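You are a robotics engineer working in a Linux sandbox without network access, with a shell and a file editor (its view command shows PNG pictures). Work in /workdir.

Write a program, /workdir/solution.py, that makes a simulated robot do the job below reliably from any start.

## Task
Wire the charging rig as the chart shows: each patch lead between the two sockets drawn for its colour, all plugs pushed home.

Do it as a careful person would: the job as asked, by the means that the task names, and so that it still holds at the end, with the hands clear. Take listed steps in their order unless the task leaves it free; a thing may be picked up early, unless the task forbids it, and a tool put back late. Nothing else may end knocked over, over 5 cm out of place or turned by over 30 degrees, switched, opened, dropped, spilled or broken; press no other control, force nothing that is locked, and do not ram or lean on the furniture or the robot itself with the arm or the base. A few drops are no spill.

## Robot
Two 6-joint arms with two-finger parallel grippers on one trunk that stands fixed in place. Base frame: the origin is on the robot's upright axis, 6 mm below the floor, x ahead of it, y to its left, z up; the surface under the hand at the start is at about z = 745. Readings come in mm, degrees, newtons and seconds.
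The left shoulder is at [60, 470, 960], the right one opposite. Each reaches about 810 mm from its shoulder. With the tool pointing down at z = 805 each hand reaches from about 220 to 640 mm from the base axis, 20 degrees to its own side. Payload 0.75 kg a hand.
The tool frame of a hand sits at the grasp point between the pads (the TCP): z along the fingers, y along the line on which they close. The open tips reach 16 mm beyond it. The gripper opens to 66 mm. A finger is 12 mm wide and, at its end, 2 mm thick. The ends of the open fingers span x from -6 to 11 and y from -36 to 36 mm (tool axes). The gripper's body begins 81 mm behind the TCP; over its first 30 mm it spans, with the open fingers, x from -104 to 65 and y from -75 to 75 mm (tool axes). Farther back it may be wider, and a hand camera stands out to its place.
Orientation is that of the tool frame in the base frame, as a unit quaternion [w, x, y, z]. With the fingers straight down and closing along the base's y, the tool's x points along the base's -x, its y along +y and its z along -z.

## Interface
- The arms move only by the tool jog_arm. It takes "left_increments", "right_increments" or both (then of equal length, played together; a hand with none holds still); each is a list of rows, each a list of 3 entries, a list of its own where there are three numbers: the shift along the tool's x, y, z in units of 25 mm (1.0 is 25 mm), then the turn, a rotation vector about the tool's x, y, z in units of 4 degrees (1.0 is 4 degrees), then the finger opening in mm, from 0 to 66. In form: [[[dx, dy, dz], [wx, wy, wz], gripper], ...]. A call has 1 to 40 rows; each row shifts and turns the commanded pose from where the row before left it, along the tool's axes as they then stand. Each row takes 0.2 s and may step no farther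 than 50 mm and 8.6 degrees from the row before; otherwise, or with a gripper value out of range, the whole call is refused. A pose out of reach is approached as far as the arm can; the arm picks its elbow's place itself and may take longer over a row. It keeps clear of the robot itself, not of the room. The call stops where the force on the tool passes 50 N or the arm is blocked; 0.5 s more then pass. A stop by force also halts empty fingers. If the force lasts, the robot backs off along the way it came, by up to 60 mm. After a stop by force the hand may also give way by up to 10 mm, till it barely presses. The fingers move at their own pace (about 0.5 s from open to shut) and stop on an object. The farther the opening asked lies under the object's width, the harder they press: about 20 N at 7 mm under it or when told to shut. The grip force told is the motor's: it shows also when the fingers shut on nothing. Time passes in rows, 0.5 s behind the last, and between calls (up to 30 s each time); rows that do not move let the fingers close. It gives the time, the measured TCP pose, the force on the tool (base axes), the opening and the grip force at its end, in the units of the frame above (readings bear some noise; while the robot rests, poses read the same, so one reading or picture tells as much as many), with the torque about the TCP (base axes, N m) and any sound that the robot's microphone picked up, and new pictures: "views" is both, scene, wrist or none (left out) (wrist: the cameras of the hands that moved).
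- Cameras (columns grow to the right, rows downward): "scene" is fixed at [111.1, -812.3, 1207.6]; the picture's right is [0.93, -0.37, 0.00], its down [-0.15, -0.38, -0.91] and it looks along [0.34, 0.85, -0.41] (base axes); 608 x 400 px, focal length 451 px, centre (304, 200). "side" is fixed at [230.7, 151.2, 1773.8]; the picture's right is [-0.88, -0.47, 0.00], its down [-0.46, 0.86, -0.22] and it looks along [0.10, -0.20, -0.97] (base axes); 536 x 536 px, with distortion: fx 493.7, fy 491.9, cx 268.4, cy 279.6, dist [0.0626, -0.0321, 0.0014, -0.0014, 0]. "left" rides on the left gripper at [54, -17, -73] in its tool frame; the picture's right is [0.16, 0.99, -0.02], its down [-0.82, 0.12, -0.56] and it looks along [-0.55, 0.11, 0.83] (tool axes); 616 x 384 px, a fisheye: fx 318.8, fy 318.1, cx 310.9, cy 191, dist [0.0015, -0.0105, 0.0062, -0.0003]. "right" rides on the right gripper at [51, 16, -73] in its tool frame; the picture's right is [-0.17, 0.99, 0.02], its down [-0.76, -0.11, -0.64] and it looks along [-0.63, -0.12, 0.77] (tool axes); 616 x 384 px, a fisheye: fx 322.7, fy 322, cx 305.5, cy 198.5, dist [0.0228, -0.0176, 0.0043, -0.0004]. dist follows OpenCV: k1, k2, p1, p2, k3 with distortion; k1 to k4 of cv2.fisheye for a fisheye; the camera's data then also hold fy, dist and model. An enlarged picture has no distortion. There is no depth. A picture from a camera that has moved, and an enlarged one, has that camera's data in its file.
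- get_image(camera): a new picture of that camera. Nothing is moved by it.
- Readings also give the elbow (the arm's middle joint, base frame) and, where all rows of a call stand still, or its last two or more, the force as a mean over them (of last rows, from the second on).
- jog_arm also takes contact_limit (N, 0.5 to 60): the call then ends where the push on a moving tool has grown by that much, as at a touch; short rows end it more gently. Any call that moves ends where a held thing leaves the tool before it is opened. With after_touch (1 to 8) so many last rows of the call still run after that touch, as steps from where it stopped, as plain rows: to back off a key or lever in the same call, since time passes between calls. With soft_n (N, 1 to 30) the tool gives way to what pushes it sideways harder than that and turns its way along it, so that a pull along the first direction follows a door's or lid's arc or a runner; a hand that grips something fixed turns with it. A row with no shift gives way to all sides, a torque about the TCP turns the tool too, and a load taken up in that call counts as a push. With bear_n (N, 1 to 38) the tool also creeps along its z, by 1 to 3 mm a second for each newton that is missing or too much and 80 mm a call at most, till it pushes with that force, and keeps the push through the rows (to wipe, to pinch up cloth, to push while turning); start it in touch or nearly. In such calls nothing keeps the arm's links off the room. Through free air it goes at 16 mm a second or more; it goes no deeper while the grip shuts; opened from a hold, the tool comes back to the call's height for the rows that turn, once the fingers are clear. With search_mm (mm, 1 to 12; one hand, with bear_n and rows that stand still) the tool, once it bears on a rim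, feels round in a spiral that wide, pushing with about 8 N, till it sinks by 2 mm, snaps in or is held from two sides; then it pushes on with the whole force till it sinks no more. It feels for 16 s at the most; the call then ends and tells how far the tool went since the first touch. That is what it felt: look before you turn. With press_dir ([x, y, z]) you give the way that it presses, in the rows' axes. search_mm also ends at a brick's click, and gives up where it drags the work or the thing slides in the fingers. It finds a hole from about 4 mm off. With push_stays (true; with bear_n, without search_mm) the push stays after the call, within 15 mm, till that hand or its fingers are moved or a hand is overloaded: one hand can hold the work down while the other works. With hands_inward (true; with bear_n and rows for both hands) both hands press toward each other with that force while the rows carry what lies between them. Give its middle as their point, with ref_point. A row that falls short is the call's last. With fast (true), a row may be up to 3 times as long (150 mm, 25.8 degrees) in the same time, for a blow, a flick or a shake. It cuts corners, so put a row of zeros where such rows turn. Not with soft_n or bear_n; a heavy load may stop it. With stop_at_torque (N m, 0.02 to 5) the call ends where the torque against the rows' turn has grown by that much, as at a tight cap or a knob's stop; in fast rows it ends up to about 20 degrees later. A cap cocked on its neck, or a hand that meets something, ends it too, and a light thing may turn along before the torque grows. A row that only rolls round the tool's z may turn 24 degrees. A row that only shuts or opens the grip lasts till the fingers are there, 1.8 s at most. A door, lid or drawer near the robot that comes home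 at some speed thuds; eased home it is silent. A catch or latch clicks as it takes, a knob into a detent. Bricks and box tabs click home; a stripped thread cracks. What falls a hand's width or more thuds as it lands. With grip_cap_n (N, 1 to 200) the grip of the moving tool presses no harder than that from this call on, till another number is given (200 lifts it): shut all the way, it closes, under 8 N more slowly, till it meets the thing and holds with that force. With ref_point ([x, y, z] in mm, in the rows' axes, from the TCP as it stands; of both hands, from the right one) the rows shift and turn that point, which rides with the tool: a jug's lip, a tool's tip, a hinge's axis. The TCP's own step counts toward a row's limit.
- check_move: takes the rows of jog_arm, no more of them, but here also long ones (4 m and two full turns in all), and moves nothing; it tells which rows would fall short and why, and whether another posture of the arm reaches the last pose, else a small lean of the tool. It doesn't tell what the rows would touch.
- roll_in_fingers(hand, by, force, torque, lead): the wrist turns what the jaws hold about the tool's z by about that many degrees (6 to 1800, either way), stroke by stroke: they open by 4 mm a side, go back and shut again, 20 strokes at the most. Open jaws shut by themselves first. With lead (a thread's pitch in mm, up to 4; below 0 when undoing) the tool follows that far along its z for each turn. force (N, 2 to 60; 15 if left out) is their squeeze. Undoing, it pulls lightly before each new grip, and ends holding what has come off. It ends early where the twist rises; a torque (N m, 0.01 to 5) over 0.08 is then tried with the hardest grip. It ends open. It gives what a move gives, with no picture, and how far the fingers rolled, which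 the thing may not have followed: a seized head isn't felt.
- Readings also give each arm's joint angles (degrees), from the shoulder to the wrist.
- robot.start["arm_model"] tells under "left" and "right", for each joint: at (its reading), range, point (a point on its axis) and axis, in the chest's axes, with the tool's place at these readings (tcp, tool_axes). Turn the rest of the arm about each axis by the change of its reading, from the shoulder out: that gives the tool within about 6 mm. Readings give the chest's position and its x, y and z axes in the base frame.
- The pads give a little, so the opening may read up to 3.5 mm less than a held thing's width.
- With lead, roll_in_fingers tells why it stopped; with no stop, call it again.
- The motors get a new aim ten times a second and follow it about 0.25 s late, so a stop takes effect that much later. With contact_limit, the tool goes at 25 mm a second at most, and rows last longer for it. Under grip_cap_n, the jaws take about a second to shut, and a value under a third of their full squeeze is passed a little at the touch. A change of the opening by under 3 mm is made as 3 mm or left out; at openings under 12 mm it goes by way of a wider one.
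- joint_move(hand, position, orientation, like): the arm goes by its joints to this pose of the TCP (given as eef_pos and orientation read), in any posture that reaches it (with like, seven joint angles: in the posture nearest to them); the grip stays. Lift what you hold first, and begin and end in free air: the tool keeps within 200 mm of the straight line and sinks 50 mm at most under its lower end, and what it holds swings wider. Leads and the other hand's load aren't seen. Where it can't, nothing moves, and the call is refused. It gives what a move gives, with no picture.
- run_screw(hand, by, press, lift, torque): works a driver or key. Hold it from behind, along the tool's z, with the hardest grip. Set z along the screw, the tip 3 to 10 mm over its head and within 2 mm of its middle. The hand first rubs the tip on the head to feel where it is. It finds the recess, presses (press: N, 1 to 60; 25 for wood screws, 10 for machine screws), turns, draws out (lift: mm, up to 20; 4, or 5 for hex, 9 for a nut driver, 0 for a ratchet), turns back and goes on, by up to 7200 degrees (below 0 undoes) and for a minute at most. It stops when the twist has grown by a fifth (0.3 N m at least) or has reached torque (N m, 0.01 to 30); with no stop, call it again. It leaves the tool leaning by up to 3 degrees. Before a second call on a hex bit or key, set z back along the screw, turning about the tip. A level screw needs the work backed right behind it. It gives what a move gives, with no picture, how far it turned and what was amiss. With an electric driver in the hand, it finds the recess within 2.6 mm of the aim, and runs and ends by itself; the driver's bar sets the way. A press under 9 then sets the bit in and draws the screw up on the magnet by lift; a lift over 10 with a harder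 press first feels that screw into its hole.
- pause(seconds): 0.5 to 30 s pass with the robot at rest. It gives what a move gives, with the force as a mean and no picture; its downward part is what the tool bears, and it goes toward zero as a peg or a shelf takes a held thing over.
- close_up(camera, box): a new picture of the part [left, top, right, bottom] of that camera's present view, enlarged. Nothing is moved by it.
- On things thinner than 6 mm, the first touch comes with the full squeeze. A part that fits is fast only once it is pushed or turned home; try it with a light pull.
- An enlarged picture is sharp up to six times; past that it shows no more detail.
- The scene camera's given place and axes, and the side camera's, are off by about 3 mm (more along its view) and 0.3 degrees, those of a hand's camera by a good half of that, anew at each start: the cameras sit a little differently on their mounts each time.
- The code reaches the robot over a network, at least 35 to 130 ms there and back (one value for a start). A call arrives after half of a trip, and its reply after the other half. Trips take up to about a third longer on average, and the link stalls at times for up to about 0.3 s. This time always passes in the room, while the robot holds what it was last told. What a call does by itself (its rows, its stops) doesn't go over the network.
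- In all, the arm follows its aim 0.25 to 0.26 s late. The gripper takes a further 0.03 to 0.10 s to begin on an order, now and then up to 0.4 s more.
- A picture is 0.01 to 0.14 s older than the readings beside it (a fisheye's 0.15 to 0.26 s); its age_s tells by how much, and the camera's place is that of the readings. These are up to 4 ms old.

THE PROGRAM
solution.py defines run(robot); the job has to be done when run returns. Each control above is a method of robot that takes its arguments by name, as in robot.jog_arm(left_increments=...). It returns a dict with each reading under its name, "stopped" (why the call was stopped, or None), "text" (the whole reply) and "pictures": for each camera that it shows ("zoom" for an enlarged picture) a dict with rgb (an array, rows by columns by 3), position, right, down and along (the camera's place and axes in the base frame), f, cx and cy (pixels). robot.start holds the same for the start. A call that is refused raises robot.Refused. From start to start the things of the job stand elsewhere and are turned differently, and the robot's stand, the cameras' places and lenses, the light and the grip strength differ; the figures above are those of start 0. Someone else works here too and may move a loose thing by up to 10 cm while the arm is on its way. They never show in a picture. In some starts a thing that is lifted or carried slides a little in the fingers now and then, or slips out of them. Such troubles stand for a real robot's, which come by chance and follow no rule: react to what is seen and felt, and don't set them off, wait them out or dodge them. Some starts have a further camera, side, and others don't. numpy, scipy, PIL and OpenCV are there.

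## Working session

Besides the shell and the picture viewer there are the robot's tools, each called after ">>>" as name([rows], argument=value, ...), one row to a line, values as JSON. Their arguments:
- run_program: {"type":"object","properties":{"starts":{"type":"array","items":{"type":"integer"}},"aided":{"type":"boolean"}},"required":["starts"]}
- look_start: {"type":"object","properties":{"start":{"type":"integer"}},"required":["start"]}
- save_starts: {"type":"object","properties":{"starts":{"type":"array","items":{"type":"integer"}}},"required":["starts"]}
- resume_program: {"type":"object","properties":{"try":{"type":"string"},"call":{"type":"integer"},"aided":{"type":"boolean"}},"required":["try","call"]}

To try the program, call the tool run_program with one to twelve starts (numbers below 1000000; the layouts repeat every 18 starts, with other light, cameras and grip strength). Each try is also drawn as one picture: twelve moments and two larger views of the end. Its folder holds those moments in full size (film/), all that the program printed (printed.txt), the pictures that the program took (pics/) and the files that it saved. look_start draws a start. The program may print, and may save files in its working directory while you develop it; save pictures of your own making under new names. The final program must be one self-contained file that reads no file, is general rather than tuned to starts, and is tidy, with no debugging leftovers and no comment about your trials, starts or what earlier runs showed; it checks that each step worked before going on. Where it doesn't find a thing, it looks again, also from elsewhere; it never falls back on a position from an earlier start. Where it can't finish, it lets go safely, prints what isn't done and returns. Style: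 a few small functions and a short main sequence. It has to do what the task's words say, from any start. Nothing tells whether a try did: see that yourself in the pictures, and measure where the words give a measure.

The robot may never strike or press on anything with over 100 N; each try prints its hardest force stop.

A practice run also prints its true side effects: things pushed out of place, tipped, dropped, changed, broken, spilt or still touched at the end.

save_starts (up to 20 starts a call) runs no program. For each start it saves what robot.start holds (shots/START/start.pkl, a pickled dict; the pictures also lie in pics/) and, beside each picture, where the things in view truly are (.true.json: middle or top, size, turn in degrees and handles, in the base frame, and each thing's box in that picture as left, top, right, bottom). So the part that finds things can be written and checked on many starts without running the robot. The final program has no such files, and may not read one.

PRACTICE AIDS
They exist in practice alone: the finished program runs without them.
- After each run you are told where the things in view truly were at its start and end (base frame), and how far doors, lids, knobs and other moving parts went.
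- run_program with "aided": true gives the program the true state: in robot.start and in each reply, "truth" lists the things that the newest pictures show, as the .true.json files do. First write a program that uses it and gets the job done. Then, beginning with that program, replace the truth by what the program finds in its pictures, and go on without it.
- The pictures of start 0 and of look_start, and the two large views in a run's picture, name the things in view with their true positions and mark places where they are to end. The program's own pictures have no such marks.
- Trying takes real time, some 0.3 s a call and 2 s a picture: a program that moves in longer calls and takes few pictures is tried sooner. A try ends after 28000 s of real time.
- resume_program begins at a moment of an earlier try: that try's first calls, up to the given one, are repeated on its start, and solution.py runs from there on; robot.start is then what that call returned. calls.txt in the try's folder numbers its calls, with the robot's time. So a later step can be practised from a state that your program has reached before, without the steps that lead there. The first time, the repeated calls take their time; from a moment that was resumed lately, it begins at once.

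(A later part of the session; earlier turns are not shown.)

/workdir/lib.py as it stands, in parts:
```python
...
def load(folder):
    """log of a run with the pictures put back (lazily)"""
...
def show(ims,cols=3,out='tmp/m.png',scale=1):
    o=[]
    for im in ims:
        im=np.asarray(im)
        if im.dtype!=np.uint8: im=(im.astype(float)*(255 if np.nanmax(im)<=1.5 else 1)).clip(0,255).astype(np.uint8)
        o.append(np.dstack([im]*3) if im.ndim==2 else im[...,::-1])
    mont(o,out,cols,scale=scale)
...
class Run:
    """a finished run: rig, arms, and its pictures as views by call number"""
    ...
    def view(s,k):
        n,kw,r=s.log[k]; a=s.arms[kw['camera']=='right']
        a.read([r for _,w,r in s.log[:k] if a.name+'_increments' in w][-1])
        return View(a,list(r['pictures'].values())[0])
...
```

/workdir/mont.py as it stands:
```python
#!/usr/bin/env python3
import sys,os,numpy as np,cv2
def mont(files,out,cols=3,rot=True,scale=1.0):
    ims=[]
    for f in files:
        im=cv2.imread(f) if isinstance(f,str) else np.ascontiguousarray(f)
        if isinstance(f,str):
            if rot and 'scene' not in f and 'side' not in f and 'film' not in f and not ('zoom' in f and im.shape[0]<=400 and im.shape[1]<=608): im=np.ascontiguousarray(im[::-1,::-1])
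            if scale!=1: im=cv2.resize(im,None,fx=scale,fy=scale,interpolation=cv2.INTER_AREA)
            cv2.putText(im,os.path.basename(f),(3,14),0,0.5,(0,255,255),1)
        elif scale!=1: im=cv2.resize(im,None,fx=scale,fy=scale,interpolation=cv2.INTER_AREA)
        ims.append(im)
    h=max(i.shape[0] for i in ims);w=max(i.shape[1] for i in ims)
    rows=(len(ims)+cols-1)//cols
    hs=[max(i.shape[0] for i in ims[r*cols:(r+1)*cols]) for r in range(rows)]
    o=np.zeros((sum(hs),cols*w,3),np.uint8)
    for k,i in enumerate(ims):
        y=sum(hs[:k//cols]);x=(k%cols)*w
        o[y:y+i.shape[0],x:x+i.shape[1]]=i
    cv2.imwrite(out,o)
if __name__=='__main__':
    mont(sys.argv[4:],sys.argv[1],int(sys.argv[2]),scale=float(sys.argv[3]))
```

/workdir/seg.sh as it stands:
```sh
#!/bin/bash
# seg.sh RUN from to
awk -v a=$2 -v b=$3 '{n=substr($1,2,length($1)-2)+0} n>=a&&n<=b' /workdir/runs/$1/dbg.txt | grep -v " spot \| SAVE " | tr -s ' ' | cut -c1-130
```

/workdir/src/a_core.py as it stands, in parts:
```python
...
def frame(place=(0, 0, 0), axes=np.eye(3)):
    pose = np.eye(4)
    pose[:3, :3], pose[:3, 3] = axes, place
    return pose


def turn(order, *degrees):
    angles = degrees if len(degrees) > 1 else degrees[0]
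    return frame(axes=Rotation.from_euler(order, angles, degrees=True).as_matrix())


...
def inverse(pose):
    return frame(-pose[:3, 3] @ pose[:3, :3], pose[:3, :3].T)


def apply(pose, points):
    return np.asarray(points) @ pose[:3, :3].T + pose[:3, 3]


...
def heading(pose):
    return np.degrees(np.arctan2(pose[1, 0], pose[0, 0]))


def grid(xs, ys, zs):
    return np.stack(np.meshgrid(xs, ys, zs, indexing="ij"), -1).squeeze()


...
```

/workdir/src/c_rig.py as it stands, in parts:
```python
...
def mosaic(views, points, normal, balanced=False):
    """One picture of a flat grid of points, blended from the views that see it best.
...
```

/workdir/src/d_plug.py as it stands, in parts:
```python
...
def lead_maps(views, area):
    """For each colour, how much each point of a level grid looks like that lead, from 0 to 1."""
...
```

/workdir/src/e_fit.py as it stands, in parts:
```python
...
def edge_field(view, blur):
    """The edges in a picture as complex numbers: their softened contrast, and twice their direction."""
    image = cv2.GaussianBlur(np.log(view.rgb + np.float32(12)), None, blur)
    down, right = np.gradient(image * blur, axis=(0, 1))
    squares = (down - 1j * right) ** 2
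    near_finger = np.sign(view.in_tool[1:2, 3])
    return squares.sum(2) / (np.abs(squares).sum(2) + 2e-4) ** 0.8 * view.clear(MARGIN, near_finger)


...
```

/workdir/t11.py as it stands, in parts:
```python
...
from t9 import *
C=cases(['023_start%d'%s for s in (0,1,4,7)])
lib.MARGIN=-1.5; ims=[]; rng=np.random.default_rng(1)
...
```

View /workdir/tmp/m.png

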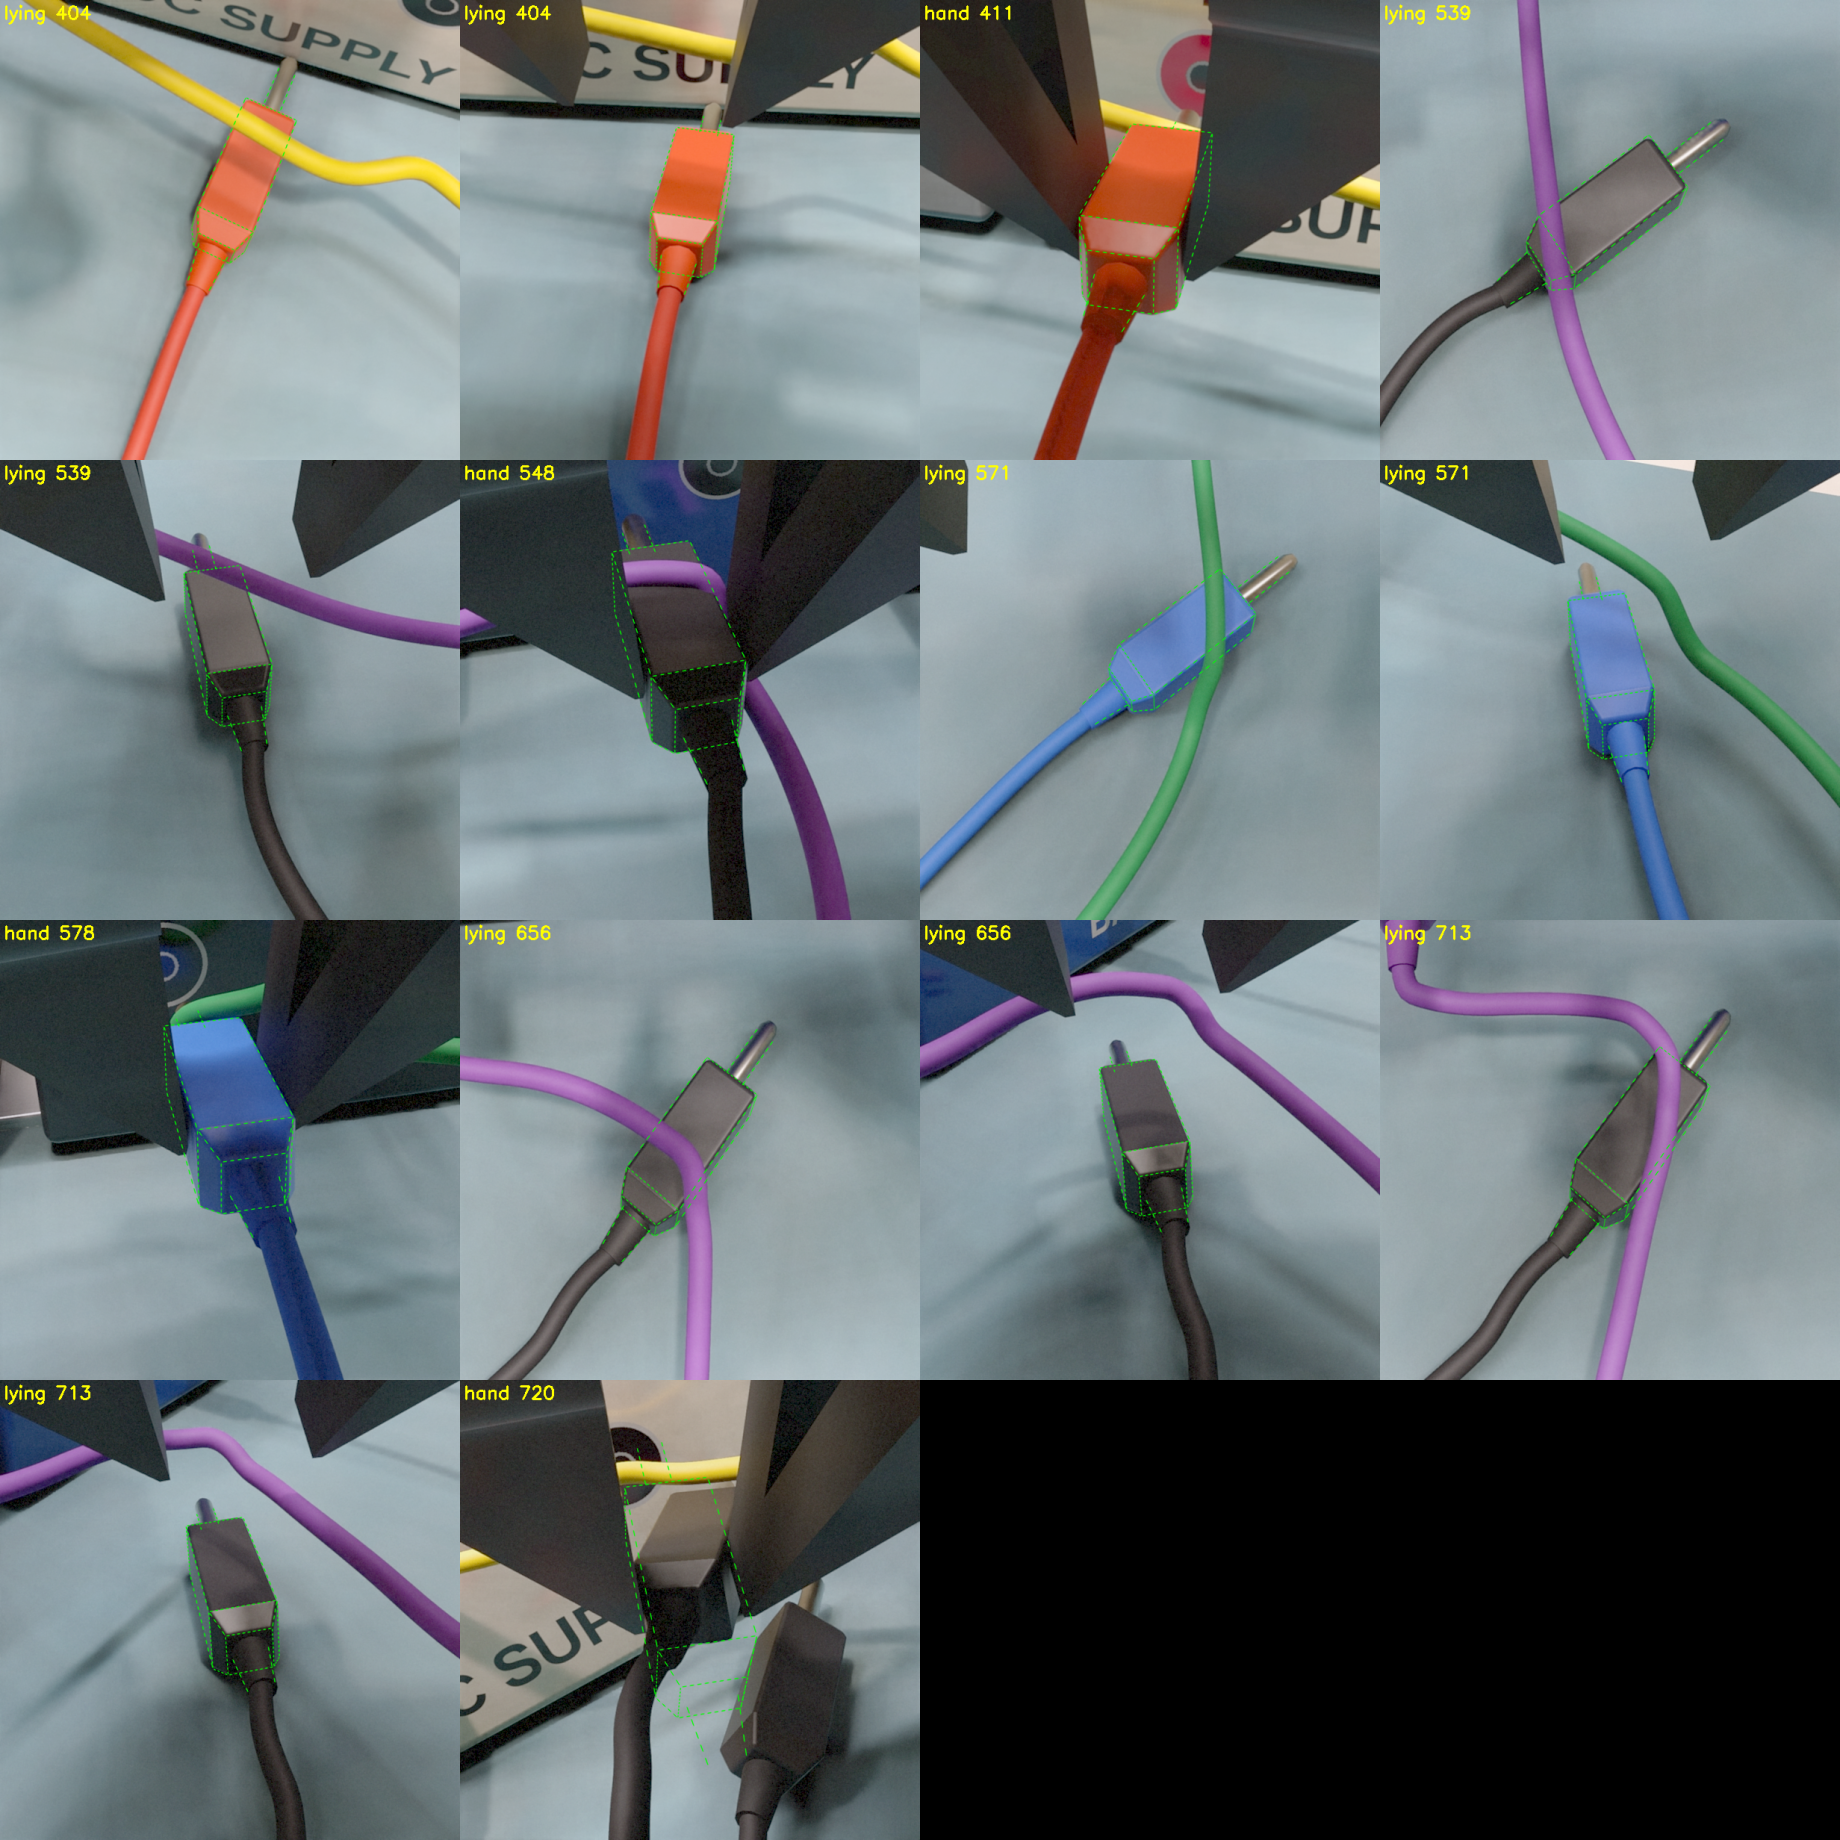

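```bash
cd /workdir && ./seg.sh 023_start1 510 542 | cut -c1-100; ./seg.sh 023_start7 116 143| cut -c1-100; ./seg.sh 023_start4 141 172| cut -c1-100; grep -h "push 14" runs/023_start*/dbg.txt | tr -d '[]' | awk '{printf "%s ",$4}'; python - <<'E'
import pickle,collections
for s in (0,1,4,7):
    L=pickle.load(open(f'/workdir/runs/023_start{s}/log.pkl','rb'))
    print(collections.Counter(r.get('heard') for _,_,r in L), L[-1][2]['t'])
E
```

```text
[512] hand [ 3.4 1.4 2.8 0.2 -3. 0.3] 0.42 10.40
[515] aimed [-19.4 -0. -0.4 0.1 0.1 0. ] [-6.7 3.3 1.1] 10
[516] probe [-9.8 0.2 -1. 0.1 0.6 0.1] [-7.9 3. 0.9]
[517] push 14 [-6.1 0.8 -0.8 -0.1 -0.6 -0.3] [-7.5 -2. -6.9] 10.10 
[518] push 18 [-3.3 0.7 -1.3 0.2 -0.2 -0.1] [-15.5 -0.3 -2.8] 10.10 
[519] push 22 [-1.3 0.5 -2. 0.1 0.1 -0.2] [-18.4 0.5 -4.4] 10.10 
[520] push 25 [ 1. 0.7 -2.3 0.3 -0.1 -0.2] [-17.3 -1.1 -6.7] 10.10 snap
[525] home [-1.9 0.7 -0.2 0.9 -0.7 0.1] 0.51
[530] push 14 [-0.6 -0.5 0.3 -0.2 -0. 0.3] [-15.8 1. 0.7] 10.10 
[531] push 18 [-0.3 -0.8 0.1 0.2 0.4 -0. ] [-21. 0.5 0.8] 10.10 
[532] push 22 [-0.1 -0.8 -0.1 -0.3 -0.1 -0.2] [-27.1 1.1 4.5] 10.10 
[533] push 25 [-0.1 -0.8 -0.2 -0.2 0.3 0. ] [-28.4 1.7 3.7] 10.10 
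[534] push 28 [ 0.2 -1.1 -0.4 -0.1 0.1 -0.1] [-29.6 1. 3.3] 10.10 
[535] push 31 [ 0.4 -1.1 -0.5 -0.1 0.1 -0.1] [-33.6 1.2 3.3] 10.10 
[536] push 34 [ 0.7 -1.2 -0.6 -0.2 0.3 0. ] [-38.5 0.5 6.2] 10.10 
[537] push 37 [ 0.9 -1.1 -0.8 -0. 0.2 0.1] [-38.4 -0.1 3.6] 10.10 
[542] home [-0.9 0.4 0.2 1.3 -1.4 0. ] 0.51
[542] TROUBLE the right hand cannot reach there
[116] hand [ 0.5 0.9 -0.8 0.5 0.3 0.4] 0.36 10.10
[119] aimed [-18. 0.4 0.4 0.1 -0.1 0.3] [-7.8 10.2 1.3] 10
[120] probe [-10.4 -0.2 -0.6 0.2 0.1 0.3] [-12. 11.2 2.8]
[121] push 14 [-1.6 1.1 0.1 -0.8 -0.5 -0.2] [-10. -0.4 -3.1] 10.40 snap
[126] home [-2.3 0.2 0.2 -2.4 -0.4 -0.1] 0.55
[131] push 14 [-0.9 -0. -1.7 -0.5 -0. -0.2] [-15.6 3.4 -1.6] 10.10 
[132] push 18 [-0.5 -0.4 -2.1 -0.5 0.6 -0.1] [-25.7 3.9 1. ] 10.10 
[133] push 22 [-0.6 -0.1 -1.9 -0.6 0.4 -0.3] [-27.1 2.3 -0.7] 10.10 
[134] push 25 [-0.1 -0.2 -2. -0.3 0.6 -0.1] [-35. 8.4 3.4] 10.10 
[135] push 28 [ 0.1 -0.5 -2.1 -0.3 0.3 -0.1] [-31.4 4.1 0.8] 10.10 
[136] push 31 [ 0.4 -0.6 -2. -0.1 -0.1 -0.2] [-33.5 3.8 1.5] 10.10 
[137] push 34 [ 0.8 -0.3 -2. 0.3 -0. -0.4] [-38.2 5.6 0.2] 10.10 
[138] push 37 [ 1.3 -0.1 -1.9 0.2 -0.3 -0.2] [-37.1 4.3 -1.6] 10.10 
[143] home [-0.5 0.2 0.2 -0.5 -0.7 -0.2] 0.53
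[143] TROUBLE the right hand cannot reach there
[142] hand [ 0.8 0.1 -2.9 1.9 3. 0.8] 0.30 11.20
[147] aimed [-18.9 1.2 0.1 0.2 -0.2 0.2] [ 7.5 4.9 -3.3] 10
[148] probe [-11.4 -0.6 -2.8 -0.1 0.5 -0.2] [-8.8 -5.6 0.3]
[149] push 14 [-5.2 -1.6 -2.5 -0.2 -0.4 0.5] [ 9.4 14. -7.1] 11.20 
[150] push 18 [-0. -1.2 -2.5 -0.4 -0.5 0.4] [ 2.4 12.9 -7.2] 11.20 snap
[155] home [-2. -0.3 0.1 -2.5 -0.9 0.1] 0.44
[160] push 14 [ 0.7 -0.7 0.3 -0.1 -0.2 0.3] [-0.4 10.3 -1.8] 11.20 
[161] push 18 [ 0.9 -0.9 0.3 -0.4 0.1 0.1] [-6.2 10. 0.5] 11.20 
[162] push 22 [ 1. -1. 0.3 -0.3 -0.1 0. ] [-9.3 11.1 0.1] 11.20 
[163] push 25 [ 1.1 -1.2 0.2 0. 0. 0.1] [-11.1 12.4 0.1] 11.20 
[164] push 28 [ 1. -1.3 0.2 0. -0.1 0.1] [-14.9 12.1 0.8] 11.20 
[165] push 31 [ 1.2 -1.4 0.1 -0.3 0.1 0. ] [-14.4 12.4 0. ] 11.20 
[166] push 34 [ 1.5 -1.3 0.1 -0.5 0. -0.2] [-19.5 11.4 1.9] 11.20 
[167] push 37 [ 1.8 -1.3 -0.1 -0.8 -0.2 0.1] [-20.1 12.3 1.1] 11.20 
[172] home [-1.1 -0.3 -0.5 -1.6 -0.3 -0.2] 0.44
-5.8 -5.9 -5.1 -4.6 -4.1 -6.3 -4.3 -6.7 -5.7 -2.9 -3.1 -2.7 -9. -1.4 -1.6 -2.2 -4.6 -4. -4.4 -6.2 -4.9 -5.2 -6.9 -3.9 -7.8 -5.3 -6.1 -0.6 -3.8 -5.2 0.7 -3.4 -4.7 -5.8 -3.5 -4.6 -4.3 -3.4 -6.9 -2.7 -0.4 -3.8 -4. -13.4 -13.6 -13.9 -1.6 -0.9 -3.9 -4.4 -6.8 -4.3 -4.7 -2.8 -4.4 -4.3 -3. -4.2 -5.4 Counter({None: 724, 'snap': 9}) 1401.0
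Counter({None: 585, 'snap': 11}) 1055.3
Counter({None: 837, 'snap': 11}) 1633.5
Counter({None: 539, 'snap': 12}) 959.9
```

```bash
cd /workdir && sed -i 's/view.clear(MARGIN, near_finger)/view.clear(-1.5, near_finger)/' src/e_fit.py && cat > t12.py <<'E'
from lib import *
import re
ims=[]
for s in (0,1,4,7):
    R=Run('023_start%d'%s); jobs={int(l.split()[0][1:-1]):l.split()[2] for l in open(R.dir+'/dbg.txt') if ' JOB ' in l}
    for f in R.fits:
        if f[0]!='lying': continue
        c=jobs[f[1]-2]; v=R.view(f[1]-3); plug=frame(f[3][:3,3])@turn('z',heading(f[3]))
        if abs((inverse(R.rig.mat)@plug)[1,3])>398: continue
        g=apply(plug,grid(range(-110,45),range(-60,60),[8])); M=lead_maps([v],g)
        im=(mosaic([v],g,(0,0,1),True)*150).clip(0,255).astype(np.uint8)
        fo=np.max([m for k,m in M.items() if k!=c],0)
        o=np.hstack([im[:,20:100],np.dstack([fo*255]*3)[:,20:100].astype(np.uint8)])[::-1,::-1].copy(); cv2.putText(o,'%d %d'%(s,f[1]),(2,10),0,.35,(255,255,0),1); ims.append(o)
show(ims,12)
E
python t12.py
```

```text
(no output)
```

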